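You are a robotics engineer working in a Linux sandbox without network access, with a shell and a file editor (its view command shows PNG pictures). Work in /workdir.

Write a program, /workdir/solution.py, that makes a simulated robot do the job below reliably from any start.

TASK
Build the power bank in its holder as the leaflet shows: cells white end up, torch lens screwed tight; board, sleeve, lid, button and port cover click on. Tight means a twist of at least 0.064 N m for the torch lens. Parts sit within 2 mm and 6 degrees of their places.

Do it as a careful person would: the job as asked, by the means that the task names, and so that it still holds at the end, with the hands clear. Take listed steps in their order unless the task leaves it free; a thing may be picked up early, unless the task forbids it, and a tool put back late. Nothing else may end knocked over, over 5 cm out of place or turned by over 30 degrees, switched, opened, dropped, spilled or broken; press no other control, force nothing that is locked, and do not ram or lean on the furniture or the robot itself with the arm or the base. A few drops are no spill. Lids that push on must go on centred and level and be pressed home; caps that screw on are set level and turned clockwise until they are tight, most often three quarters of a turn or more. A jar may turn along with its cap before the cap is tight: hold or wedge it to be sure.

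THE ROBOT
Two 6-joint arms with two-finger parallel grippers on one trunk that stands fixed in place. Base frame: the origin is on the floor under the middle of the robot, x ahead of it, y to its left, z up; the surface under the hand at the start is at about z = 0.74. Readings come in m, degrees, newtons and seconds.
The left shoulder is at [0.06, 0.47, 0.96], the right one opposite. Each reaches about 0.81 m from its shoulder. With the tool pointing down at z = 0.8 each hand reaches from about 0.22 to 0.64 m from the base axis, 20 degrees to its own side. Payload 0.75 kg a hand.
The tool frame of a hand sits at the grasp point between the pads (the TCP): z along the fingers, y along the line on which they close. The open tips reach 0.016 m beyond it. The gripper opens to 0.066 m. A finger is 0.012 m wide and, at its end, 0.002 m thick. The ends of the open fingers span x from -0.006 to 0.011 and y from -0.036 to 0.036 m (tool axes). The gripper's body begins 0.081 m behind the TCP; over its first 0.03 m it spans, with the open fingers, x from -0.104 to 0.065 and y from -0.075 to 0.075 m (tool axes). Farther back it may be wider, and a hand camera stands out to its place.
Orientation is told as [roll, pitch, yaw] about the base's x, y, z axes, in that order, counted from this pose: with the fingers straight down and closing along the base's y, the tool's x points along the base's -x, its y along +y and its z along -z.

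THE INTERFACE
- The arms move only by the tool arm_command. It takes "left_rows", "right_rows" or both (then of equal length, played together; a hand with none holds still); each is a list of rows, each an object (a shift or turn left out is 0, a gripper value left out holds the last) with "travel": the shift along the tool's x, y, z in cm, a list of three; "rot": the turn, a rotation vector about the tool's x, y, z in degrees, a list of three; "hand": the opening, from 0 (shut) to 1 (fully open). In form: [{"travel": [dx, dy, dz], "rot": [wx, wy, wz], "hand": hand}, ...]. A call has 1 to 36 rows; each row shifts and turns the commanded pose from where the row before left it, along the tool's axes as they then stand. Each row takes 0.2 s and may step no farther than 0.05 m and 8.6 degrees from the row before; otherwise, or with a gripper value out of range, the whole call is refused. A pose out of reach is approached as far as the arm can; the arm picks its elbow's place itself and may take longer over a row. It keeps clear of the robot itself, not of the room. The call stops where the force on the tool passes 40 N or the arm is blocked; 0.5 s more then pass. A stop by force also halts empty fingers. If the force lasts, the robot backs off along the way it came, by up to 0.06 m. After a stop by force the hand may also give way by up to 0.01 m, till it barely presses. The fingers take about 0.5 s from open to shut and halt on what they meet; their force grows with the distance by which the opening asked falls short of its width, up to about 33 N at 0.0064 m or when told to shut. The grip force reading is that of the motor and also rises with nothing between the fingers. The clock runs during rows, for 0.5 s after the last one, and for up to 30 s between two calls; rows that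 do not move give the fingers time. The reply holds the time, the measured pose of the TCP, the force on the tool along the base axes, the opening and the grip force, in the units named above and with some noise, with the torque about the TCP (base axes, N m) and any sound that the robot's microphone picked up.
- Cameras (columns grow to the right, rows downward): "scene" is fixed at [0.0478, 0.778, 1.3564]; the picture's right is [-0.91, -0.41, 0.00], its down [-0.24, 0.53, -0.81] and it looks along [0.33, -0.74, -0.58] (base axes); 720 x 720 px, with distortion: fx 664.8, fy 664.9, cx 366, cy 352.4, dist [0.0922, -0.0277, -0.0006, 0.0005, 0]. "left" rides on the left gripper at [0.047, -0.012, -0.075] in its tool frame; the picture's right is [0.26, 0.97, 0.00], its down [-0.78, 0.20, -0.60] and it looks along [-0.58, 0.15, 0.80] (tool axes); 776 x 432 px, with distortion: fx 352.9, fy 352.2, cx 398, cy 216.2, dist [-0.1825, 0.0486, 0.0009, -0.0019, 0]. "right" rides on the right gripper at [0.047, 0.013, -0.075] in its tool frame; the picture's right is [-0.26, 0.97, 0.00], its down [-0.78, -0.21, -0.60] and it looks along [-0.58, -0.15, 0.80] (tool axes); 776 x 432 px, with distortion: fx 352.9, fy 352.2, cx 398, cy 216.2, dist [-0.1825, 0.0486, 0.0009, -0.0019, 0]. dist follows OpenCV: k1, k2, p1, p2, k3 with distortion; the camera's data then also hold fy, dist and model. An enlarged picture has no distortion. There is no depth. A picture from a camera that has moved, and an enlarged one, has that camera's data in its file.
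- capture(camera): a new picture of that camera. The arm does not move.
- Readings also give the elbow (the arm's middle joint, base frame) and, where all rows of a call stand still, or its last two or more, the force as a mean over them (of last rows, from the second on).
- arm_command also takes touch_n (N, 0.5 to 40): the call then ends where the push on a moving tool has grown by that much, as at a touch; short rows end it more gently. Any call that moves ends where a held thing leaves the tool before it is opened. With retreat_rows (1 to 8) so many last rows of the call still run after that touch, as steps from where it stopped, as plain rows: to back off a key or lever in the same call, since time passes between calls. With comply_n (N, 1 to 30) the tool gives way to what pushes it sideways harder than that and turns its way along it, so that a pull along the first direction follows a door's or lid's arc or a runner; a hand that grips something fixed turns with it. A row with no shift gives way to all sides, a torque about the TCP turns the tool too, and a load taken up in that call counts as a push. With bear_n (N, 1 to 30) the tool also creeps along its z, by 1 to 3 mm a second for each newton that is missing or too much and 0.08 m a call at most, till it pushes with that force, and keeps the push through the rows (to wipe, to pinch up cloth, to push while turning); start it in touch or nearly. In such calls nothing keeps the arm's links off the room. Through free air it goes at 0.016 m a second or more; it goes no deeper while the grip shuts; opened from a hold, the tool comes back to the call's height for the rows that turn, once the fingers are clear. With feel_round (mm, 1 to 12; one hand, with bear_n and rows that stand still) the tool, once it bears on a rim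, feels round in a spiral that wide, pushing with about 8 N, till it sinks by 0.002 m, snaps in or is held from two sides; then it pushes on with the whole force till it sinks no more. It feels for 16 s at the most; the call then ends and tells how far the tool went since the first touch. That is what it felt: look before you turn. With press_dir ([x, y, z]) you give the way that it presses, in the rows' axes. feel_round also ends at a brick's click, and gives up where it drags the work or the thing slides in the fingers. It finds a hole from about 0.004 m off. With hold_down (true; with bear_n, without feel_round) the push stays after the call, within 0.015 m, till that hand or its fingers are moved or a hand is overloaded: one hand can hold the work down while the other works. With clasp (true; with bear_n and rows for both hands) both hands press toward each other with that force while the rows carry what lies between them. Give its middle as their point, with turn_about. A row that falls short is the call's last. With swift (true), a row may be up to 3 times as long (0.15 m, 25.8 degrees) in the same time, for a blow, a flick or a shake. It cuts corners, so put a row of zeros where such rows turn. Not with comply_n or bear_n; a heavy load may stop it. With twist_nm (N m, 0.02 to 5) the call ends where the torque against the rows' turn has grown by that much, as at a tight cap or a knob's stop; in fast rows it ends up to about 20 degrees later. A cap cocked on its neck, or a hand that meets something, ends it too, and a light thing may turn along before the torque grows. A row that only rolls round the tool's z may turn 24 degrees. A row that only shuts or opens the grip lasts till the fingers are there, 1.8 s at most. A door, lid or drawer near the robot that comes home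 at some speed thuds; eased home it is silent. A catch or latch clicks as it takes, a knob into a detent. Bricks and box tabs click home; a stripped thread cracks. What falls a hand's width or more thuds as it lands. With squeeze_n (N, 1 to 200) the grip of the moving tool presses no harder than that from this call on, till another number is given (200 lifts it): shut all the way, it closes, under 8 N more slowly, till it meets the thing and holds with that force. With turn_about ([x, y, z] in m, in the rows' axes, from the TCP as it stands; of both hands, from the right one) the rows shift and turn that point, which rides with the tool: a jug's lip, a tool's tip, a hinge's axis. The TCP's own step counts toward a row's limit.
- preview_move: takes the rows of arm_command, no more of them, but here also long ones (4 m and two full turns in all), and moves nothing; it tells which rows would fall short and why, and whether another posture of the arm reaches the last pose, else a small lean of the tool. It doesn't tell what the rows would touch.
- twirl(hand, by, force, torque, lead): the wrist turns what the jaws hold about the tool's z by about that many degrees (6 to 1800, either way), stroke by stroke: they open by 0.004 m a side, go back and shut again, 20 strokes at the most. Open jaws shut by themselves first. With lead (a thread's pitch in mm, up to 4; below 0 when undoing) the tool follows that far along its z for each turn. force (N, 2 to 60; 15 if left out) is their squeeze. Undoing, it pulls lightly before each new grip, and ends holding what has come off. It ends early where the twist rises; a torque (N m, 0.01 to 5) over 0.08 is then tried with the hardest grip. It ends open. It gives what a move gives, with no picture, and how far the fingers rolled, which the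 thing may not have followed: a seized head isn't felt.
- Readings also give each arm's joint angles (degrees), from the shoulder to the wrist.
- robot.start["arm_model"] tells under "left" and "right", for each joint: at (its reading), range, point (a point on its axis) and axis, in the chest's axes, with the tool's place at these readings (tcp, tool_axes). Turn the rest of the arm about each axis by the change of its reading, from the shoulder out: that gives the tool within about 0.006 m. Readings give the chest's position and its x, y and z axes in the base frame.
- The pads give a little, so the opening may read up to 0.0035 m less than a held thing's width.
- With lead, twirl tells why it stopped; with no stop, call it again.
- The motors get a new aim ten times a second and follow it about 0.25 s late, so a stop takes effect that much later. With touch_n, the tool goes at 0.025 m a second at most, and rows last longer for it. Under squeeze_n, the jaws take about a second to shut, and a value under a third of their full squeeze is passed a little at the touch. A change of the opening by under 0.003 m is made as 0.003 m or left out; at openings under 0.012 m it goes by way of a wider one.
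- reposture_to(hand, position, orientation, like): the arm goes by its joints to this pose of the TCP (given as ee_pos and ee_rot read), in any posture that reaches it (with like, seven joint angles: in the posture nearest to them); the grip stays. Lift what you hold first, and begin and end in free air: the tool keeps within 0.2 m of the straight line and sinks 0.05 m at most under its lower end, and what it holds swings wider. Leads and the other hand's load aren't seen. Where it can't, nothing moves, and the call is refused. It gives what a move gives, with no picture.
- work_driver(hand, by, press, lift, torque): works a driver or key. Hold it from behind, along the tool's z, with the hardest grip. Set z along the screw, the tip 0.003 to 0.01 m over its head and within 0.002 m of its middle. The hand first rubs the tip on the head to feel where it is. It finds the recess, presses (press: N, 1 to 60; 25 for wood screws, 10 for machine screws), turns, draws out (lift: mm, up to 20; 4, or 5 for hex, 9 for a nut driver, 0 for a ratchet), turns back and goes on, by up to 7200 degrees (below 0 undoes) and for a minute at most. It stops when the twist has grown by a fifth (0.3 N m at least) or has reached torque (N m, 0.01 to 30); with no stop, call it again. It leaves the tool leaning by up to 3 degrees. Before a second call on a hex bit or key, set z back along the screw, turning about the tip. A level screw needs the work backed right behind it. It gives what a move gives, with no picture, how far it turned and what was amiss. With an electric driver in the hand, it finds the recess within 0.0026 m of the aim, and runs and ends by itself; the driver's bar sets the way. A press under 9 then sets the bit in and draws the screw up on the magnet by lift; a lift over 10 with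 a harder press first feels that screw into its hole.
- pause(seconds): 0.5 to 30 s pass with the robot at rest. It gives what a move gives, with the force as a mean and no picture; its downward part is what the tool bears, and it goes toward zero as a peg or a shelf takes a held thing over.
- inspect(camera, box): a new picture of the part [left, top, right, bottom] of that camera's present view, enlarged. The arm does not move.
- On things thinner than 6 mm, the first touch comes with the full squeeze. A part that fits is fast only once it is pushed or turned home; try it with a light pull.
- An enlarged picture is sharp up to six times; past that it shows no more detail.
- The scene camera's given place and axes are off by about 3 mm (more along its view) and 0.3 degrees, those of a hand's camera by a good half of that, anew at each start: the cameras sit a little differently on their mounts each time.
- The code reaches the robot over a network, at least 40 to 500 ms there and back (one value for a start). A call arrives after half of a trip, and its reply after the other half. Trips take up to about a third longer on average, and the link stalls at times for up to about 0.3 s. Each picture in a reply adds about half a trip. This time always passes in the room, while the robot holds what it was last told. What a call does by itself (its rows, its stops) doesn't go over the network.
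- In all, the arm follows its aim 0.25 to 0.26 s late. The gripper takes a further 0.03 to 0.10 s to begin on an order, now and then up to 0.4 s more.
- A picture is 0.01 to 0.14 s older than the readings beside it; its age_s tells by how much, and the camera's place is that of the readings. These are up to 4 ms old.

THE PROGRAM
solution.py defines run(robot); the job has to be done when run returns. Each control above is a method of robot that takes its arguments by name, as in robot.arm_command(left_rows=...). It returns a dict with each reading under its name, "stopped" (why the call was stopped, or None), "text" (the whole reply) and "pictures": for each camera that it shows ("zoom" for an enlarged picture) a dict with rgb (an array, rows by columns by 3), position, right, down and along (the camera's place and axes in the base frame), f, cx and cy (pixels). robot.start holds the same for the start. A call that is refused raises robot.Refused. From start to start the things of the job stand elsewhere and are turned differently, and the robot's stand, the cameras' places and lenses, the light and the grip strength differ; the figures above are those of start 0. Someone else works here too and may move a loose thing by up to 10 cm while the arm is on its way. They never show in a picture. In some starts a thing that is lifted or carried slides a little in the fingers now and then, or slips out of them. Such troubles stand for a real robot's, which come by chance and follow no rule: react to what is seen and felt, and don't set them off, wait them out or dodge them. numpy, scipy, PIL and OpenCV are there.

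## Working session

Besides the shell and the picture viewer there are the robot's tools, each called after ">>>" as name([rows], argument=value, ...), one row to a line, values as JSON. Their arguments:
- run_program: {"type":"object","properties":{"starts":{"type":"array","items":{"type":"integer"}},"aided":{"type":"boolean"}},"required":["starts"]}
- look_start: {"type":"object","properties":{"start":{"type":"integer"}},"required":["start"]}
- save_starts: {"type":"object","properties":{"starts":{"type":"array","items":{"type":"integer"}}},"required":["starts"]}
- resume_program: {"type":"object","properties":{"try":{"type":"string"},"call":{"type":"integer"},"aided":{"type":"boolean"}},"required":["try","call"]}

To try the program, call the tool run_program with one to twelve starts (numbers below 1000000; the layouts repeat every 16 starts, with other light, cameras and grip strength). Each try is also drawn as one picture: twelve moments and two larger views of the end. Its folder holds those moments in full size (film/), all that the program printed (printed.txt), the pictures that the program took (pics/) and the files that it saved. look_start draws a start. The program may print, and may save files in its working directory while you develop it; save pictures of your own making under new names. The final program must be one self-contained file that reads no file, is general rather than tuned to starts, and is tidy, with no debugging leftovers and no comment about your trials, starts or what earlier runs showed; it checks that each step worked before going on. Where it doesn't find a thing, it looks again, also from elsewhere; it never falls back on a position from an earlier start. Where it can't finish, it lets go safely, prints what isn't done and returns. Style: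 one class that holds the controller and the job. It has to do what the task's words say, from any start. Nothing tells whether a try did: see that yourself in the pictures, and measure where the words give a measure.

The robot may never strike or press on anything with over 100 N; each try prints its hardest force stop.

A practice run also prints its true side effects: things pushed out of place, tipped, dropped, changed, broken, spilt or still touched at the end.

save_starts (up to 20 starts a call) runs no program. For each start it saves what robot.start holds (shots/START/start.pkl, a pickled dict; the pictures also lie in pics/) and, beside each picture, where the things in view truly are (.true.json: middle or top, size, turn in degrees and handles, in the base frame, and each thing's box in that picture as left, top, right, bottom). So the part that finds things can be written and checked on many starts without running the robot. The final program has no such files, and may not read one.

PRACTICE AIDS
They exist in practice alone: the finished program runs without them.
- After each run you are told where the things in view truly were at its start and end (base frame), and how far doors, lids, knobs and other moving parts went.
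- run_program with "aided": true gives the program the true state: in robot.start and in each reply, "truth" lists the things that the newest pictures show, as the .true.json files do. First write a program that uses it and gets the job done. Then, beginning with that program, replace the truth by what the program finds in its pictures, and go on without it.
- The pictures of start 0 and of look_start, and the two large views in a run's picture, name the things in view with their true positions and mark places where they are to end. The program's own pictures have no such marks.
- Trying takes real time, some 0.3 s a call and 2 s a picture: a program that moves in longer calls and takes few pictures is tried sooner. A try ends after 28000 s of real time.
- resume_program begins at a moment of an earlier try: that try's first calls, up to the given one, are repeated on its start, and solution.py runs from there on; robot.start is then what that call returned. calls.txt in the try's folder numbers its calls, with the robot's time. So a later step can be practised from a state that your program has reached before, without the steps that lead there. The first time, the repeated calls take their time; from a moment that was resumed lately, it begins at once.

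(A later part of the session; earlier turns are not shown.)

View /workdir/runs/042_start176/film.png

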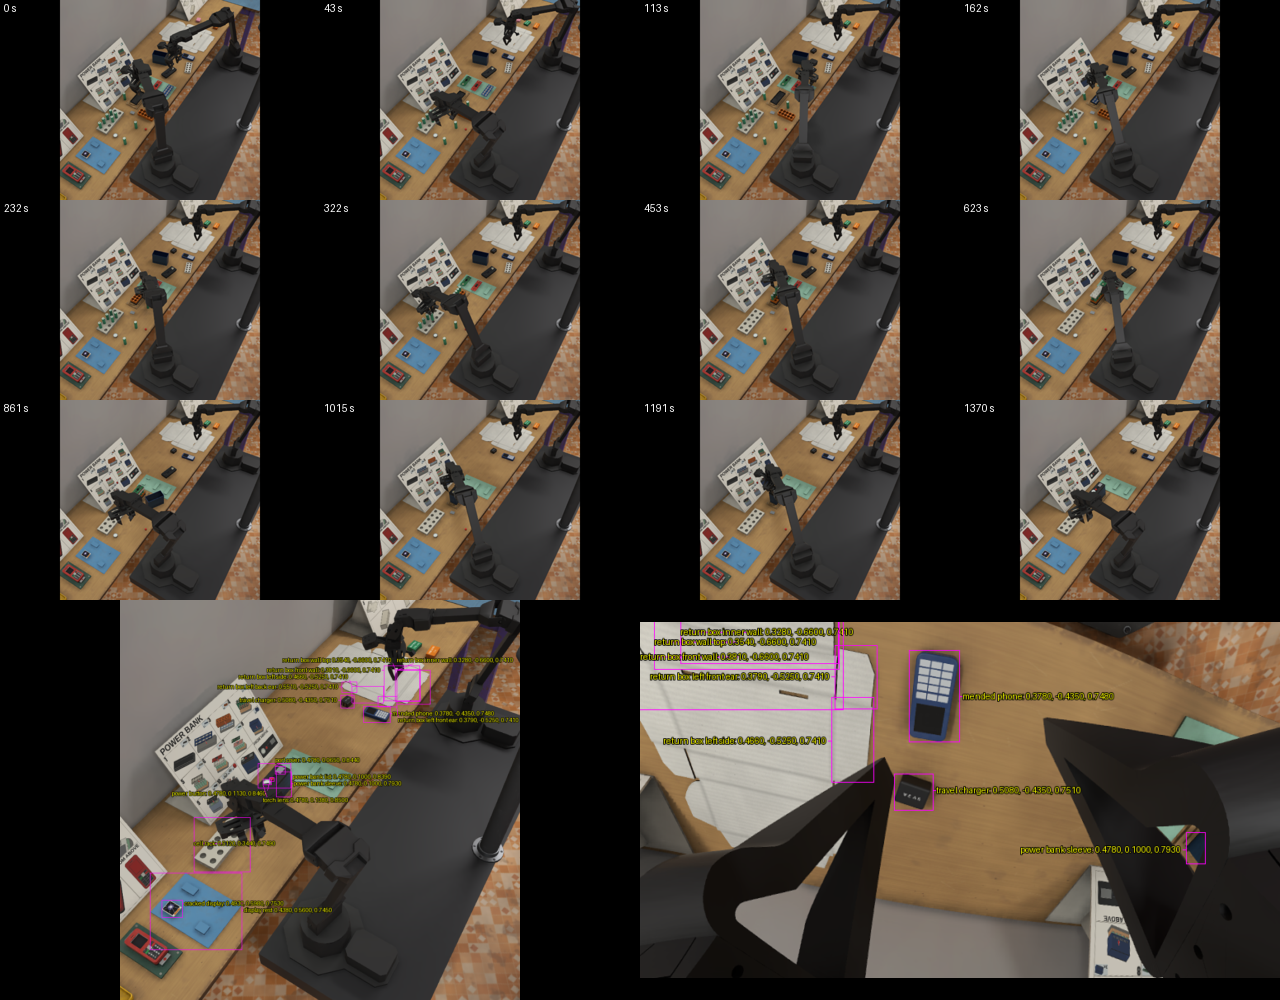

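```bash
cd /workdir && md5sum solution.py old/final_0620.py && wc -l solution.py && ls && cat mk.sh
```

```text
954bed960a49c8f22e6f09818acd0cb8  solution.py
954bed960a49c8f22e6f09818acd0cb8  old/final_0620.py
2469 solution.py
__pycache__
dev
mk.sh
old
pics
runs
shots
solution.py
src
start0
#!/bin/bash
# usage: mk.sh dev/files...
cd /workdir; cat src/a_geom.py src/b_shapes.py src/c_vision.py src/d_parts.py $(ls src/e_*.py 2>/dev/null) src/f_main.py src/g_job.py "$@" > solution.py; python3 -m py_compile solution.py
```

```bash
cd /workdir && cat src/g_job.py
```

```text
    # ------------------------------------------------------------ planning

    def gaps(self, T, opening, solids):
        """How far the fingers and the gripper's body stay from the solids and the table, as shares of what they need."""
        fingers, body = apply(T, finger_points(opening)), apply(T, BODY_POINTS)
        return np.array([min(clearance(fingers, solids), fingers[:, 2].min() - TABLE + 0.005) / 0.0015,
                         min(clearance(body, solids), body[:, 2].min() - TABLE) / 0.006])

    def stance_cost(self, arm, T, opening, solids, rise):
        """What it costs to stand at T and rise from there; infinite where the arm can't or would touch something."""
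        q = joints_for(arm.shoulder, T)
        if wrist_of(T)[0] < 0.2 or abs(q[3]) > 75 * DEG or not 12 * DEG < q[4] < 118 * DEG or abs(q[5]) > 167 * DEG:
            return np.inf
        spare = min(self.spare(arm, T), self.spare(arm, shifted(T, rise * UP)))
        if spare < SPARE or (gaps := self.gaps(T, opening, solids)).min() < self.least_gap:
            return np.inf
        return reach_cost(spare) + np.sum(3 / gaps ** 2) + 0.1 * q[5] ** 2 + (T[2, 1] / 0.2) ** 2

    def obstacles(self, near, *leave_out):
        return self.solids(leave_out, near[:3, 3], 0.22) + self.fixtures

    def stances(self, arm, part, task=None, ignore=()):
        """For each grip, the cost and pose of the best stance where a task lets go of the part, or else where it stands."""
        where, rise = part.pose, 0.02
        if task:
            where, rise = shifted(self.canted(task), max(task.leave, 0) * UP), task.top + 0.008 - max(task.leave, 0)
        solids = self.obstacles(where, part, *ignore)
        found = [(np.inf, None)] * len(grips_of(part.kind))
        for roll in (0.0,) if task or KINDS[part.kind].turns == ROUND else (0.0, ROLL, -ROLL):
            extra = ROLL_COST * abs(roll) / ROLL
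            for k, (grip, holds) in enumerate(zip(grips_of(part.kind), holds_of(part.kind, roll))):
                if found[k][0] > extra and (grip.precise or not (task and task.base)):
                    tools = where @ holds
                    for T in tools[(spare_reach(arm.shoulder, wrist_of(tools)) > 0) & upright_enough(tools[:, 2])]:
                        found[k] = min(found[k], (extra + self.stance_cost(arm, T, grip.opening, solids, rise), T), key=lambda s: s[0])
        return found

    def best_carry(self, arm, part, task, starts, ends):
        """The cheapest grip with which one arm takes the part from the one set of stances to the other."""
        grips = grips_of(part.kind)
        tried = [carry.grip for carry in self.failures if carry.arm is arm]
        costs = [grip.cost + start[0] + end[0] + sum(2 * (other is grip) + (abs(other.lean - grip.lean) < 10 * DEG) for other in tried)
                 for grip, start, end in zip(grips, starts, ends)]
        best = int(np.argmin(costs))
        return Record(cost=costs[best], arm=arm, part=part, task=task, grip=grips[best], pick=starts[best][1], place=ends[best][1])

    def free_spots(self, part):
        """The poses in which a part could be put on the bare table, in the middle of the bench; a fallen one also halfway up."""
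        (length, width, _), turns = KINDS[part.kind].size, KINDS[part.kind].turns
        room = 10 * (turns == ROUND)
        spots = self.free_places(part, length + room, width + room, np.arange(0, 360 / turns, 15))
        return spots + [spot for tilt in halfway(part) for spot in self.turned_spots(part, tilt)]

    def turned_spots(self, part, tilt):
        length, width, _ = np.ptp(apply(tilt, hull_points(part.kind)), axis=0) / MM
        length = max(length, KINDS[part.kind].size[0])
        return [spot @ tilt for spot in self.free_places(part, length + 10, max(width, 40), np.arange(0, 360, 30))]

    def front(self):
        """The x of the table's edge."""
        return self.all_of("holder")[0].pose[0, 3] - 0.21

    def free_places(self, part, length, width, yaws):
        rim = raised(oblong(length + 16, width + 16, -0.8, step=8)[0], 0) * MM
        area = np.vstack([rim * share for share in (1, 0.65, 0.3)])
        spots = np.array([flat_pose(x, y, TABLE, yaw * DEG)
                          for x in self.front() + np.arange(0.03, 0.3, 0.02) for y in np.arange(-0.34, 0.41, 0.02) for yaw in yaws])
        cells = np.round((np.einsum("sij,pj->spi", spots[:, :2, :3], area) + spots[:, None, :2, 3] - PLAN[0, 0]) / PLAN_STEP).astype(int)
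        return [spot for spot in spots[self.bare[cells[..., 0], cells[..., 1]].all(1)]
                if clearance(apply(spot, area) + 0.005 * UP, self.solids([part], spot[:3, 3], 0.09) + self.fixtures) > 0.002]

    def reach_costs(self, kind, spots):
        """For each arm, spot and grip, about what it costs to hold a part there."""
        holds, spots = holds_of(kind), np.reshape(spots, (-1, 4, 4))
        wrists = np.einsum("sij,gtj->sgti", spots[:, :3, :3], wrist_of(holds)) + spots[:, None, None, :3, 3]
        usable = upright_enough(np.einsum("sj,gtjk->sgtk", spots[:, 2, :3], holds[..., :3, :3])) & (wrists[..., 0] > 0.2)
        for corner in BODY_CORNERS:
            usable &= np.einsum("sj,gtj->sgt", spots[:, 2], holds @ corner) > TABLE + 0.006
        return [reach_cost(np.where(usable, spare_reach(arm.shoulder, wrists), 0).max(-1) - 0.005) + [grip.cost for grip in grips_of(kind)]
                for arm in self.arms]

    def relay(self, part, starts, spots, ends=None, limit=np.inf, ignore=()):
        """The first half of the cheapest way by one of these spots, with the cost of the whole; None if it passes the limit."""
        if not spots:
            return None
        best, reach, spots = None, self.reach_costs(part.kind, spots), np.array(spots)
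        ends = ends or [[(0.0, None)] * len(starts[0])] * 2
        first, second = (np.array([(r + [cost for cost, _ in each]).min(1) for r, each in zip(reach, stances)])
                         for stances in (starts, ends))
        stops = RELAY_COST + (np.maximum(self.front() + BRINK - spots[:, 0, 3], 0) / 0.04) ** 2
        hopes = first.min(0) + second.min(0) + stops
        for tried in range(40):
            index = hopes.argmin()
            if hopes[index] + 1 >= limit or (best and tried >= 10):
                break
            giver, taker = first[:, index].argmin(), second[:, index].argmin()
            tips = np.isclose(tilt_of(spots[index]), TIPPED)
            task = changed(RECIPES["tip" if tips else "table"], base=None, offset=spots[index], tips=tips)
            there = {k: self.stances(self.arms[k], part, task, ignore) for k in {giver, taker}}
            carry = self.best_carry(self.arms[giver], part, task, starts[giver], there[giver])
            carry.then = self.best_carry(self.arms[taker], part, task, there[taker], ends[taker])
            carry.cost += stops[index] + carry.then.cost
            if carry.cost < limit:
                best, limit = carry, carry.cost
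            alike = (spots[:, :3, :3] * spots[index, :3, :3]).sum((1, 2)) > 2.8
            hopes[alike & (np.linalg.norm(spots[:, :2, 3] - spots[index, :2, 3], axis=1) < 0.03)] = np.inf
        return best

    def cheapest(self, part, task, ignore=()):
        """The best first carry toward a part's place, direct or by a stop on the table."""
        starts = [self.stances(arm, part, None, ignore) for arm in self.arms]
        ends = [self.stances(arm, part, task, ignore) for arm in self.arms]
        direct = min((self.best_carry(arm, part, task, *pair) for arm, *pair in zip(self.arms, starts, ends)), key=lambda c: c.cost)
        direct.then = direct
        if direct.cost < RELAY_COST + 1:
            return direct
        spots = self.free_spots(part)
        carry = self.relay(part, starts, spots, ends, direct.cost, ignore) or direct
        if carry.cost == np.inf and fallen(part):
            return self.righting(part, starts, spots, ignore) or direct
        return carry

    def righting(self, part, starts, spots, ignore):
        """A carry that brings a fallen part nearer to upright, or else turns it round as it lies so that this can be done."""
        anywhere = [[(0.0 if grip.precise else np.inf, None) for grip in grips_of(part.kind)]] * 2
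        if carry := self.relay(part, starts, spots, anywhere, np.inf, ignore):
            return carry
        onward = [[(cost, None) for cost in costs.min(0, initial=np.inf)] for costs in self.reach_costs(part.kind, spots)]
        rest = max(rests_of(part.kind), key=lambda T: max((T @ turn)[2, :3] @ part.pose[2, :3] for turn in symmetries(part.kind)))
        return self.relay(part, starts, self.turned_spots(part, rest), onward, np.inf, ignore)

    def plan(self, part, task):
        """The next carry that helps a part to its place: of the part itself, or of one that stands in its way; None if there is none."""
        carries = [self.cheapest(part, changed(task, cant=cant * DEG)) for cant in task.cants]
        carry = carries[np.argmin([each.cost + 0.6 * cant for each, cant in zip(carries, task.cants)])]
        if carry.cost < np.inf:
            return carry
        loose = [thing for thing in self.things if thing.kind not in ("holder", "rack") and not thing.built and thing is not part]
        wish = self.cheapest(part, task, loose)
        if wish.cost < np.inf:
            needs = [(T, each.grip.opening) for T, each in ((wish.pick, wish), (wish.then.place, wish.then)) if T is not None]
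            keep_clear = np.vstack([apply(T, np.vstack([finger_points(opening), BODY_POINTS])) for T, opening in needs])
            gaps = [min(self.gaps(T, opening, placed_solids(thing)).min() for T, opening in needs) for thing in loose]
            for thing in [loose[k] for k in np.argsort(gaps) if gaps[k] < 1]:
                spots = [spot for spot in self.free_spots(thing)
                         if np.linalg.norm(spot[:2, 3] - keep_clear[:, :2], axis=1).min() > KINDS[thing.kind].size[0] * MM / 2 + 0.03]
                if carry := self.relay(thing, [self.stances(arm, thing) for arm in self.arms], spots):
                    return carry
        return None

    def early_fetch(self):
        """A carry that brings out a part which the finished stack would hem in; None if there is no such part."""
        holder, fixtures = self.all_of("holder")[0], self.fixtures
        stack = placed_solids(Record(shape=[block(114, 51, 0, 96)], pose=holder.pose))
        for part in self.things:
            if part.kind in LATE_PARTS and np.linalg.norm((part.pose - holder.pose)[:2, 3]) < 0.14:
                now = [self.stances(arm, part) for arm in self.arms]
                self.fixtures = fixtures + stack
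                later = [self.stances(arm, part) for arm in self.arms]
                first, second = (min(cost + grip.cost for each in stances for (cost, _), grip in zip(each, grips_of(part.kind)))
                                 for stances in (now, later))
                carry = self.relay(part, now, self.free_spots(part)) if second > first + RELAY_COST else None
                self.fixtures = fixtures
                if carry:
                    return carry
        return None

    # ------------------------------------------------------------ picking

    def attach(self, arm, part, grip):
        """Enters a part in the map as held: the fingers have set it square and midway between them."""
        tool = self.tool(arm)
        meant = inverse(tool) @ likest(part.kind, part.pose, grip.pose, tool)
        square, pad = rotation(np.cross(meant[:3, 1], (0, 1, 0))), apply(meant, grip.pad)
        part.in_hand = pose(square, pad * (1, 0, 1) - square @ pad) @ inverse(tool) @ part.pose
        arm.held, arm.grip, arm.shaken = part, grip, True
        self.forget(part.slot, self.play(arm, 0.7, 0.4, 0.8, 1))

    def jostle(self, arm, task):
        """Allows for a touch having moved the held part in the fingers, and what is built."""
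        if arm.held and arm.held.kind not in SMALL_PARTS:
            self.loosen(arm.held, self.play(arm, 0.2, 0.05, 0.5, 0.15))
            arm.shaken = True
        for thing in self.things:
            if thing.built and thing.kind != "tray" and task.jostle:
                thing.touched = True
                self.loosen(thing, (task.jostle if thing.kind in SWAYING else 0.12) ** 2 * spread_of((1, 1, 0.2), 0.7))

    def detach(self, arm):
        part = arm.held
        part.in_hand = arm.held = None
        self.forget(part.slot, DROPS[0])
        return part

    def approach(self, arm, goal, opening=None):
        """Goes to a pose by way of a look from above it; goal gives that pose as the map has it."""
        self.make_room(arm)
        room = TABLE + 0.085 - apply(goal(), self.outline_points(arm, FULL_OPENING))[:, 2].min()
        self.travel(arm, self.in_reach(arm, shifted(goal(), max(room, 0) * UP)), opening)
        self.look(arm)
        if room > 0.01:
            self.slide(arm, goal())
            self.look(arm)

    def confirm(self, arm, thing):
        """Makes sure that the last picture showed a thing, looking again from a little higher if it didn't."""
        if not (thing.seen and thing.seen.good):
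            self.rise(arm, 0.02)
            self.look(arm)
        if not (thing.seen and thing.seen.good):
            raise RuntimeError(f"the {thing.kind} isn't where it should be")

    def rehearse(self, carry):
        """Looks at a part's place with the empty hand, as the part will hide it."""
        solids = self.obstacles(carry.place)
        for back in np.arange(0.01, 0.1, 0.005):
            T = shifted(carry.place, back * (UP - carry.place[:3, 2]) / 2)
            if self.gaps(T, FULL_OPENING, solids)[0] > 7:
                break
        hold = inverse(self.goal(carry.task)) @ T
        self.approach(carry.arm, lambda: self.goal(carry.task) @ hold, FULL_OPENING)

    def grasp(self, arm, part, grip, goal, **options):
        """Shuts the fingers on a part at a pose of the tool."""
        slack = (1.7, grip.leeway, 1.3, 1.8)
        if not self.steer(arm, goal, slack, tries=12) and np.abs(self.miss(arm, goal, TIP_MIDDLE) / slack_scale(slack)).max() > 3:
            raise RuntimeError(f"the fingers don't get round the {part.kind}")
        self.set_fingers(arm, 0, **options)
        arm.width = self.reply[arm.name + "_width"]
        if not (-0.003 if grip.precise else -0.005) < arm.width + 0.0012 - grip.width < 0.003:
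            self.set_fingers(arm, grip.opening, squeeze_n=200)
            self.empty_grasps += 1
            raise RuntimeError(f"the fingers missed the {part.kind}")
        self.empty_grasps = 0
        self.attach(arm, part, grip)

    def pick(self, carry):
        arm, part = carry.arm, carry.part
        hold = inverse(part.pose) @ carry.pick

        def above(height):
            T = shifted(likest(part.kind, part.pose, hold, carry.pick), -min(self.empty_grasps, 2) * 1.2 * MM * UP)
            too_low = TABLE - 0.3 * MM - apply(T, finger_points(carry.grip.opening))[:, 2].min()
< truncated lines 244-410 >
...and self.height(carry) > task.rim - 0.005:
            self.enter(carry, task.rim, task.leave if task.seat is None else task.seat[0] + 0.005)
        if task.seat is not None and task.seat[0] > task.seat[1]:
            self.engage(carry, *task.seat)
        elif task.seat is not None:
            self.centre(carry, task.seat[0])
        elif not task.rim:
            self.hover(carry, task.leave + 0.004)
            self.steer(arm, self.above(carry, task.leave), task.slack, part.in_hand[:3, 3], 20)
        self.release(arm, task, 0.03)
        if task.tips:
            self.remove(part)
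            self.search(part.kind, [flat_pose(*task.offset[:2, 3], TABLE, yaw_of(task.offset))])
        else:
            self.look(arm)
            self.confirm(arm, part)

    def release(self, arm, task, rise):
        """Lets go and rises; the map then has the part at its goal, about as surely as what it stands on."""
        self.set_fingers(arm, arm.grip.opening - 0.002, squeeze_n=200)
        part = self.detach(arm)
        part.pose = self.goal(task)
        self.forget(part.slot, LET_GO)
        if task.base:
            self.tie(part, task.base, LET_GO)
        self.rise(arm, rise, way=way_out(arm.grip, self.tool(arm)))

    # ------------------------------------------------------------ finishing off

    def touch(self, part, spot):
        """Sets shut fingertips down on a spot of a part; gives the arm, and the point of its tool that touches."""
        solids = self.obstacles(part.pose, part)

        def point(R):
            return TIP_MIDDLE - (TIP_HALF_WIDTH * np.clip(R[2, 0] / 0.1, -1, 1), 0, 0)

        def above(R, height):
            return pose(R, apply(part.pose, spot) + height * UP - R @ point(R))

        options = [(self.stance_cost(arm, above(R, 0.002), 0, solids, 0.02) + (lean / 16) ** 2, arm, R) for arm in self.arms
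                   for lean in LEANS for R in [rot_z(yaw * DEG) @ DOWN @ rot_y(lean * DEG) for yaw in range(0, 360, 15)]]
        cost, arm, R = min(options, key=lambda option: option[0])
        if cost == np.inf:
            raise RuntimeError(f"no hand can touch the {part.kind}")
        self.approach(arm, lambda: above(R, 0.025), 0.03)
        self.slide(arm, above(R, 0.01), 0.006, opening=0)
        self.steer(arm, above(R, 0.005), (1, 1.5, 2, 3), point(R))
        self.tap(arm, above(R, 0), point(R), depth=0.004)
        return arm, point(R)

    def look_again(self, arm, part):
        """Lifts the fingertips off a part and sees where that now stands."""
        self.rise(arm, 0.03)
        self.set_fingers(arm, 0.05)
        self.loosen(part, spread_of((1.5, 1.5, 3), (3, 3, 1.5)))
        self.look(arm)
        self.confirm(arm, part)

    def press(self, part, task):
        """Presses a part home with the shut fingers."""
        arm, point = self.touch(part, task.spot)
        self.push(arm, task, task.force, point)
        self.look_again(arm, part)

    def drag(self, part, spot, by):
        """Draws a part along under the shut fingers."""
        arm, _ = self.touch(part, spot)
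        self.slide(arm, shifted(self.tool(arm), by - 0.005 * UP), 0.002)
        self.look_again(arm, part)

    def coax(self, part, task):
        """Draws a plate off the rim on which it has caught, by the spot that is farthest from its place."""
        goal = likest(part.kind, self.goal(task), np.eye(4), part.pose)
        spots = grid_points((0, -32, 32), (0, -9, 9), KINDS[part.kind].size[2])
        misses = apply(goal, spots) - apply(part.pose, spots)
        worst = np.argmax(np.linalg.norm(misses, axis=1) - 0.03 * np.linalg.norm(spots, axis=1))
        downhill = part.pose[:3, 2] * (1, 1, 0)
        self.drag(part, spots[worst], misses[worst] * (1.5, 1.5, 0) + 0.006 * downhill / max(np.linalg.norm(downhill), 0.05))

    def best_stroke(self, part):
        """The arm, the grip and the pose to begin at, for the longest stroke that turns a round part."""
        solids = self.obstacles(part.pose, part)
        strokes = []
        for arm in self.arms:
            for grip, holds in zip(grips_of(part.kind), holds_of(part.kind)):
                tools = flat_pose(*part.pose[:3, 3]) @ holds[::-1]
                costs = np.array([self.stance_cost(arm, T, grip.opening, solids, 0.008) for T in tools])
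                for first, T in enumerate(tools):
                    worst = np.maximum.accumulate(np.roll(costs, -first)[:9])
                    strokes.append((min(worst[1:] + grip.cost - np.arange(8) * 1.5), arm, grip, T))
        return min(strokes, key=lambda stroke: stroke[0])[1:]

    def stroke(self, arm, task, twist):
        """Turns the held part clockwise as far as the arm can; gives the angle, and whether the twist ended it."""
        part, start, axis = arm.held, self.tool(arm), self.goal(task)[:3, 3]
        solids = self.obstacles(part.pose, part)
        centred = likest(part.kind, flat_pose(*axis[:2], part.pose[2, 3]), inverse(part.in_hand), start)
        path = []
        for angle in np.arange(1, 25) * -5 * DEG:
            T = pose(None, axis) @ flat_pose(0, 0, 0, angle) @ pose(None, -axis) @ centred
            if path and self.stance_cost(arm, shifted(T, 0.003 * UP), arm.grip.opening, solids, 0.005) == np.inf:
                break
            path.append(shifted(T, -0.002 * UP))
        stopped = self.follow(arm, path, twist_nm=twist)
        return -difference(self.tool(arm), start)[5], stopped

    def screw(self, part, task):
        """Runs a part down its neck with a light grip, then turns it with a firm one till the twist stops two strokes in a row."""
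        arm, grip, start = self.best_stroke(part)
        hold = inverse(flat_pose(*part.pose[:3, 3])) @ start

        def above(height):
            goal = self.goal(task)[:3, 3]
            return flat_pose(*goal[:2], goal[2] + np.clip(part.pose[2, 3] - goal[2], 0, task.seat[1]) + height) @ hold

        self.approach(arm, lambda: above(0.02), grip.opening)
        turned, stops, stage = 0.0, 0, RUNNING_DOWN
        for _ in range(60):
            self.grasp(arm, part, grip, above(0), squeeze_n=stage.squeeze)
            angle, stopped = self.stroke(arm, task, stage.twist)
            self.release(arm, task, 0.02)
            self.follow(arm, self.way(arm, self.tool(arm), above(0.02)), grip.opening)
            self.look(arm)
            turned, stops = turned + angle, stops + 1 if stopped and stage is TIGHTENING else 0
            ended = (stops >= 2 and angle < 30 * DEG) or turned > MOST_TURN
            if ended and (THREAD < turned < MOST_TURN or self.within(part, task, SCREWED_DOWN)):
                return True
            if ended or not self.captive(part, task):
                break
            if stopped or turned > THREAD:
                stage = TIGHTENING
        raise RuntimeError(f"the {part.kind} isn't screwed down")

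    def secure(self, part, task):
        """Finishes off a part if it stands at its place; tells whether it is now as it should be."""
        if part.kind == "lens":
            return self.captive(part, task) and self.screw(part, task)
        if task.force:
            for _ in range(2):
                if not self.snapped and task.spot is not None and self.on_seat(part, task):
                    self.press(part, task)
            return self.snapped and self.within(part, task, NEAR)
        for _ in range(6):
            if part.kind == "blue" and self.within(part, task, NEAR) and not self.within(part, task, HOME):
                self.coax(part, task)
        return self.within(part, task, CELL_HOME if part.kind == "cell" else HOME)

    # ------------------------------------------------------------ the job

    def free_hands(self, task=None):
        """Puts down what a hand still holds, on the table if it comes away freely, and lifts both hands clear."""
        for arm in self.arms:
            try:
                if (part := arm.held) and not self.captive(part, task):
                    self.rise(arm, max(TABLE + 0.115 - part.pose[2, 3], 0.01), 0.006)
                    starts = [[(0.0 if other is arm and grip is arm.grip else np.inf, None) for grip in grips_of(part.kind)]
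                              for other in self.arms]
                    if carry := self.relay(part, starts, self.free_spots(part)):
                        self.place(carry)
            except RuntimeError as trouble:
                print(f"While putting it aside: {trouble}.")
            if arm.held:
                self.set_down(arm)
            if self.tool(arm)[2, 3] < TABLE + 0.15:
                self.rise(arm, 0.035)

    def set_down(self, arm):
        """Lowers the held part straight down till it should rest on something, and lets go; gives the part."""
        part = self.detach(arm)
        self.slide(arm, shifted(self.tool(arm), self.settled(part)[:3, 3] - part.pose[:3, 3]), 0.006)
        self.set_fingers(arm, arm.grip.opening, squeeze_n=200)
        part.pose = self.settled(part)
        return part

    def settled(self, part):
        """Where a part would come to rest if it sank straight down."""
        points, solids, drop = apply(part.pose, hull_points(part.kind)), self.solids([part]), 0.0
        while points[:, 2].min() - drop > TABLE + MM and clearance(points - drop * UP, solids) > -0.5 * MM:
            drop += MM
        return shifted(part.pose, -drop * UP)

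    def loose_parts(self, kind, task):
        """The parts of a kind that are still to be fitted, the nearest first and those that have fallen beside the holder last."""
        while all(thing.built for thing in self.all_of(kind)):
            self.search(kind)
        goal = self.goal(task)[:3, 3]

        def order(thing):
            distance = np.linalg.norm((middle_of(kind, thing.pose) - goal)[:2])
            return fallen(thing) and distance > 0.07, distance

        return sorted((thing for thing in self.all_of(kind) if not thing.built), key=order)

    def at_goal(self, part, task, distance=0.016):
        return part.kind == task.kind and np.linalg.norm((part.pose - self.goal(task))[:2, 3]) < distance

    def guesses(self, part, task):
        """Where a part that has got out of hand may have come to rest."""
        goal = self.goal(task)
        if not self.at_goal(part, task, 0.03):
            return [self.settled(part)]
        return [shifted(goal, 0.002 * UP), self.settled(part), shifted(goal, task.entry * UP)]

    def install(self, kind, base, at):
        """Takes one step after another, by where the map has the part, till that is in its place; gives the part."""
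        task = changed(RECIPES[kind], kind=kind, base=self.all_of(base)[0], offset=pose(None, np.array(at) * MM))
        self.snapped, self.failures, self.least_gap, troubles = False, [], 1.0, 0
        for _ in range(24):
            parts = self.loose_parts(kind, task)
            part, carry = parts[0], None
            try:
                self.watched = [part, task.base]
                if self.secure(part, task):
                    part.built = True
                    return part
                if self.at_goal(part, task):
                    parts = [part]
                carry = (kind == "deep" and self.early_fetch()) or next(filter(None, (self.plan(each, task) for each in parts)), None)
                if not carry:
                    self.least_gap = TIGHT_GAP
                    raise RuntimeError(f"no hand can bring the {kind} to its place")
                part = carry.part
                self.watched = [part, task.base]
                if carry.task.base and (kind, carry.arm.name) not in self.rehearsed:
                    self.rehearse(carry)
                    self.rehearsed.add((kind, carry.arm.name))
                else:
                    self.pick(carry)
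                    self.snapped = False
                    self.place(carry)
            except (RuntimeError, self.robot.Refused) as trouble:
                print(f"Trying again: {trouble}.")
                self.failures += [carry] if carry else []
                self.free_hands(task)
                if (troubles := troubles + 1) > 7 or self.reply["t"] > MOST_TIME:
                    break
                self.remove(part)
                self.search(part.kind, self.guesses(part, task))
        raise LookupError(f"the {kind} couldn't be fitted")

    def absent_cells(self):
        """Looks at the cells in their frame from all round; drops from the map and gives those that aren't there."""
        cells = self.watched = self.all_of("cell")
        for cell in cells:
            self.loosen(cell, spread_of(1, 1))
        views = self.look_round(middle_of("deep", self.all_of("deep")[0].pose) + 0.04 * UP)
        for view in views:
            self.place_view(view)
        absent = [cell for cell in cells if sum(self.vote(view, cell, self.examine(view, cell)) for view in views) < 0]
        for cell in absent:
            self.remove(cell)
        return absent

    def take_stock(self):
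        """Maps the bench, with the holder's length along the robot's -y and the tray as a thing that has some play in it."""
        self.survey(SIGNS)
        if self.missing("holder"):
            self.search("holder")
        holder = self.all_of("holder")[0]
        holder.pose, holder.shape = holder.pose @ flat_pose(0, 0, 0, np.pi * (holder.pose[1, 0] > 0)), BARE_HOLDER
        tray = self.add_thing("tray", holder.pose, 0)
        tray.built = True
        self.tie(tray, holder, spread_of((0.5, 0.5, 0.05), (0.05, 0.05, 0.3)))

    def build(self):
        steps, checks = list(STEPS), 0
        try:
            self.take_stock()
            while steps:
                self.install(*steps[0]).step = steps[0]
                self.cover_up(steps.pop(0)[0])
                if steps and steps[0][0] == "shallow":
                    steps[:0] = [cell.step for cell in self.absent_cells()]
                    if (checks := checks + 1) > 4:
                        raise LookupError("the cells don't stay in their frame")
            print("The power bank is built.")
        except (LookupError, RuntimeError, self.robot.Refused) as trouble:
            print(f"Giving up: {trouble}. Not fitted: {', '.join(step[0] for step in steps)}.")
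            self.free_hands()
        for arm in self.arms:
            self.park(arm)

    def cover_up(self, kind):
        """Drops from the map what the part that has just been fitted hides or makes hard to tell."""
        if kind == "sleeve":
            self.things = [thing for thing in self.things if not thing.built or thing.kind == "sleeve"]
        if kind == "lid":
            self.all_of("lid")[0].shape = FITTED_LID
        for below in self.things:
            if below.kind in {"deep": ("tray",), "shallow": ("deep", "cell"), "lid": ("sleeve",)}.get(kind, ()):
                below.shape = [piece for piece in below.shape if piece.kind == "solid"]


def run(robot):
    Builder(robot).build()
```

```bash
cd /workdir && sed -n 240,415p src/g_job.py
```

```text
        def above(height):
            T = shifted(likest(part.kind, part.pose, hold, carry.pick), -min(self.empty_grasps, 2) * 1.2 * MM * UP)
            too_low = TABLE - 0.3 * MM - apply(T, finger_points(carry.grip.opening))[:, 2].min()
            return shifted(T, height * way_out(carry.grip, T) + max(too_low, 0) * UP)

        self.approach(arm, lambda: above(0.035), carry.grip.opening)
        self.confirm(arm, part)
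        self.slide(arm, above(0.006))
        self.look(arm)
        self.confirm(arm, part)
        self.grasp(arm, part, carry.grip, above(0))
        if not self.on_seat(part, carry.task):
            self.rise(arm, 0.035)
        self.look(arm)
        self.confirm(arm, part)

    # ------------------------------------------------------------ placing

    def goal(self, task):
        """The pose at which a task's part is to end: level over its base, or as given on the table."""
        if not task.base:
            return task.offset
        entry = task.base.pose @ shifted(task.offset, task.entry * UP)
        return flat_pose(*(entry[:3, 3] - task.entry * UP), yaw_of(entry))

    def canted(self, task):
        """A task's goal, tilted about the edge that is next to the robot."""
        return nudged(self.goal(task), np.array([0, 0, 0.022 * np.sin(task.cant), 0, -task.cant, 0]))

    def within(self, part, task, slack):
        """Whether a part stands at its goal within the slack."""
        miss = difference(part.pose, likest(part.kind, self.goal(task), np.eye(4), part.pose))
        return np.abs(miss / slack_scale(slack)).max() < 1

    def on_seat(self, part, task):
        """Whether a part that snaps or screws on stands where it only has to be worked home."""
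        return self.captive(part, task) or (task.force and self.within(part, task, ON_SEAT))

    def captive(self, part, task):
        """Whether a part stands so that it would drag along what is built if it were pulled off."""
        return task and task.captive and self.within(part, task, task.captive)

    def above(self, carry, height):
        """The tool's pose that holds the part so high over its goal."""
        return likest(carry.part.kind, shifted(self.canted(carry.task), height * UP), inverse(carry.part.in_hand), carry.place)

    def height(self, carry):
        """How far the part stands above its goal."""
        return carry.part.pose[2, 3] - self.canted(carry.task)[2, 3]

    def hover(self, carry, height):
        """Takes a look with the held part at a height above its goal."""
        self.slide(carry.arm, self.above(carry, height), 0.006)
        self.look(carry.arm)

    def land(self, carry, height, attempt=0, depth=0.004):
        """Sets the held part down on what it meets at a height above its goal, farther round with each attempt; gives its miss."""
        arm, point = carry.arm, carry.part.in_hand[:3, 3]
        goal = shifted(self.above(carry, height), rot_z(2.4 * attempt)[:, 0] * 0.4 * MM * np.sqrt(max(attempt - 2, 0)))
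        self.tap(arm, goal, point, depth)
        self.jostle(arm, carry.task)
        return self.miss(arm, goal, point) * LEVEL

    def lower(self, carry, line, to):
        """Lowers the held part, harder where it sticks, till the tool is so high above a pose; tells whether it got there."""
        arm, point, stalls = carry.arm, carry.part.in_hand[:3, 3], 0
        while (height := self.height(carry)) > to + 0.002 and stalls < 3:
            goal = shifted(line, max(height - 0.006, to - 0.002) * UP)
            self.slide(arm, goal, 0.003, lead=2.5 * stalls * self.strain(arm, point))
            self.jostle(arm, carry.task)
            if self.height(carry) > height - 0.002:
                stalls += 1
            elif stalls:
                stalls -= 1
            else:
                self.correct(arm, self.miss(arm, goal, point), point)
        return stalls < 3

    def enter(self, carry, rim, depth):
        """Works the held part past a rim and on down to a depth, both as heights above its goal."""
        landings, sunk = [rim], False
        for attempt in range(36):
            if sunk or attempt % 3 == 0:
                self.hover(carry, rim + 0.006)
            level = np.clip(np.median(landings), rim - 0.003, rim)
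            miss = self.land(carry, level, attempt)
            landings.append(self.height(carry))
            sunk, trim = landings[-1] < level - SUNK, carry.arm.trim
            if sunk and self.lower(carry, shifted(self.tool(carry.arm), -landings[-1] * UP), depth):
                return
            carry.arm.trim = trim
            self.correct(carry.arm, miss, carry.part.in_hand[:3, 3])
        raise RuntimeError(f"the {carry.part.kind} doesn't go in")

    def centre(self, carry, height):
        """Sets the held part down again and again till it stands right over its goal."""
        for attempt in range(30):
            if attempt % 6 == 0:
                self.hover(carry, height + 0.006)
            miss = self.land(carry, height)
            if np.abs(miss / slack_scale(carry.task.slack)).max() < 1 + attempt / 20:
                return
            self.correct(carry.arm, miss, carry.part.in_hand[:3, 3])
        raise RuntimeError(f"the {carry.part.kind} can't be centred")

    def engage(self, carry, beside, inside):
        """Sets the held part down again and again till it is in a close fit, and pushes it home if the grip on it bears that."""
        arm, task, pushed = carry.arm, carry.task, True
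        force = min(task.force, LIGHT_PUSH) if carry.part.kind in SMALL_PARTS else task.force
        mark, highest = carry.part.in_hand[:3, 3], -np.inf
        for attempt in range(16 if task.over else 36):
            if pushed or attempt % 4 == 0:
                self.hover(carry, beside + 0.006)
            point, gate = carry.part.in_hand[:3, 3], (beside + inside) / 2 + min(attempt, 14) * 0.1 * MM
            miss = self.land(carry, beside, max(attempt - 4, 0), 0.006)
            off = np.abs(miss / slack_scale(task.slack)).max()
            highest = max(highest, apply(self.reading(arm), mark)[2])
            pushed = centred = off < 1.2 + 0.05 * attempt
            if centred and self.height(carry) > gate:
                self.push(arm, task, LIGHT_PUSH, point)
            sunk = apply(self.reading(arm), mark)[2] < highest - 0.55 * (beside - inside) and self.height(carry) < beside - MM
            if (centred and self.height(carry) < gate) or (sunk and off < 3.5):
                pushed, highest = True, -np.inf
                self.push(arm, task, force, point, 0.0025)
                if not task.force:
                    return
                if not self.snapped and self.height(carry) < inside + (0.5 + 0.1 * attempt) * MM:
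                    self.look(arm)
                    if tilt_of(carry.part.pose) < 3 * DEG:
                        return
            if self.snapped:
                return
            self.correct(arm, miss, point)
        raise RuntimeError(f"the {carry.part.kind} doesn't go on")

    def push(self, arm, task, force, point, travel=0.02):
        """Presses straight down on a point, harder step by step, till something snaps in or the point slides away."""
        q, start, strain = self.joints(arm), apply(self.tool(arm), point), self.strain(arm, point)
        for level in np.arange(force % 6 + 6, force + 1, 6):
            drive = np.clip(2 * level * strain / looseness(arm.shoulder, q)[1], -1, 1) * (1 - SHOULDER / 2)
            if (self.snapped or self.send(arm, [self.aim_for(arm, q + level * strain, drive)] * 3)
                    or np.linalg.norm((way := apply(self.tool(arm), point) - start)[:2]) > 0.003 or -way[2] > travel):
                break
        self.send(arm, [self.aim_for(arm, self.joints(arm) + 3 * strain)] * 2)
        self.jostle(arm, task)

    def bring_down(self, carry):
        """Carries the held part over its goal, and down round the part that it has to pass."""
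        task, first = carry.task, carry
        if task.over:
            guide = self.all_of(task.over)[0]
            offset = pose(None, (self.goal(task) - guide.pose)[2, 3] * UP)
            first = changed(carry, task=changed(task, base=guide, offset=offset, entry=task.top))
            self.watched.append(guide)
        self.approach(carry.arm, lambda: self.above(first, task.top + 0.015))
        if task.base:
            self.confirm(carry.arm, carry.part)
            if self.spare(carry.arm, self.above(carry, task.entry)) < -0.003:
                raise RuntimeError(f"the {carry.part.kind} is held too askew to reach its place")
        if task.over:
            self.steer(carry.arm, self.above(first, task.top + 0.005), (1, 2, 0.8, 0.8), carry.part.in_hand[:3, 3])
            self.enter(first, task.top, task.top - 0.008)
            self.lower(carry, self.above(carry, 0), task.rim + 0.005)

    def place(self, carry):
        """Brings the held part to its goal and lets go of it."""
        arm, part, task = carry.arm, carry.part, carry.task
        if not self.on_seat(part, task):
            self.bring_down(carry)
        if task.rim and self.height(carry) > task.rim - 0.005:
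            self.enter(carry, task.rim, task.leave if task.seat is None else task.seat[0] + 0.005)
        if task.seat is not None and task.seat[0] > task.seat[1]:
            self.engage(carry, *task.seat)
        elif task.seat is not None:
            self.centre(carry, task.seat[0])
```

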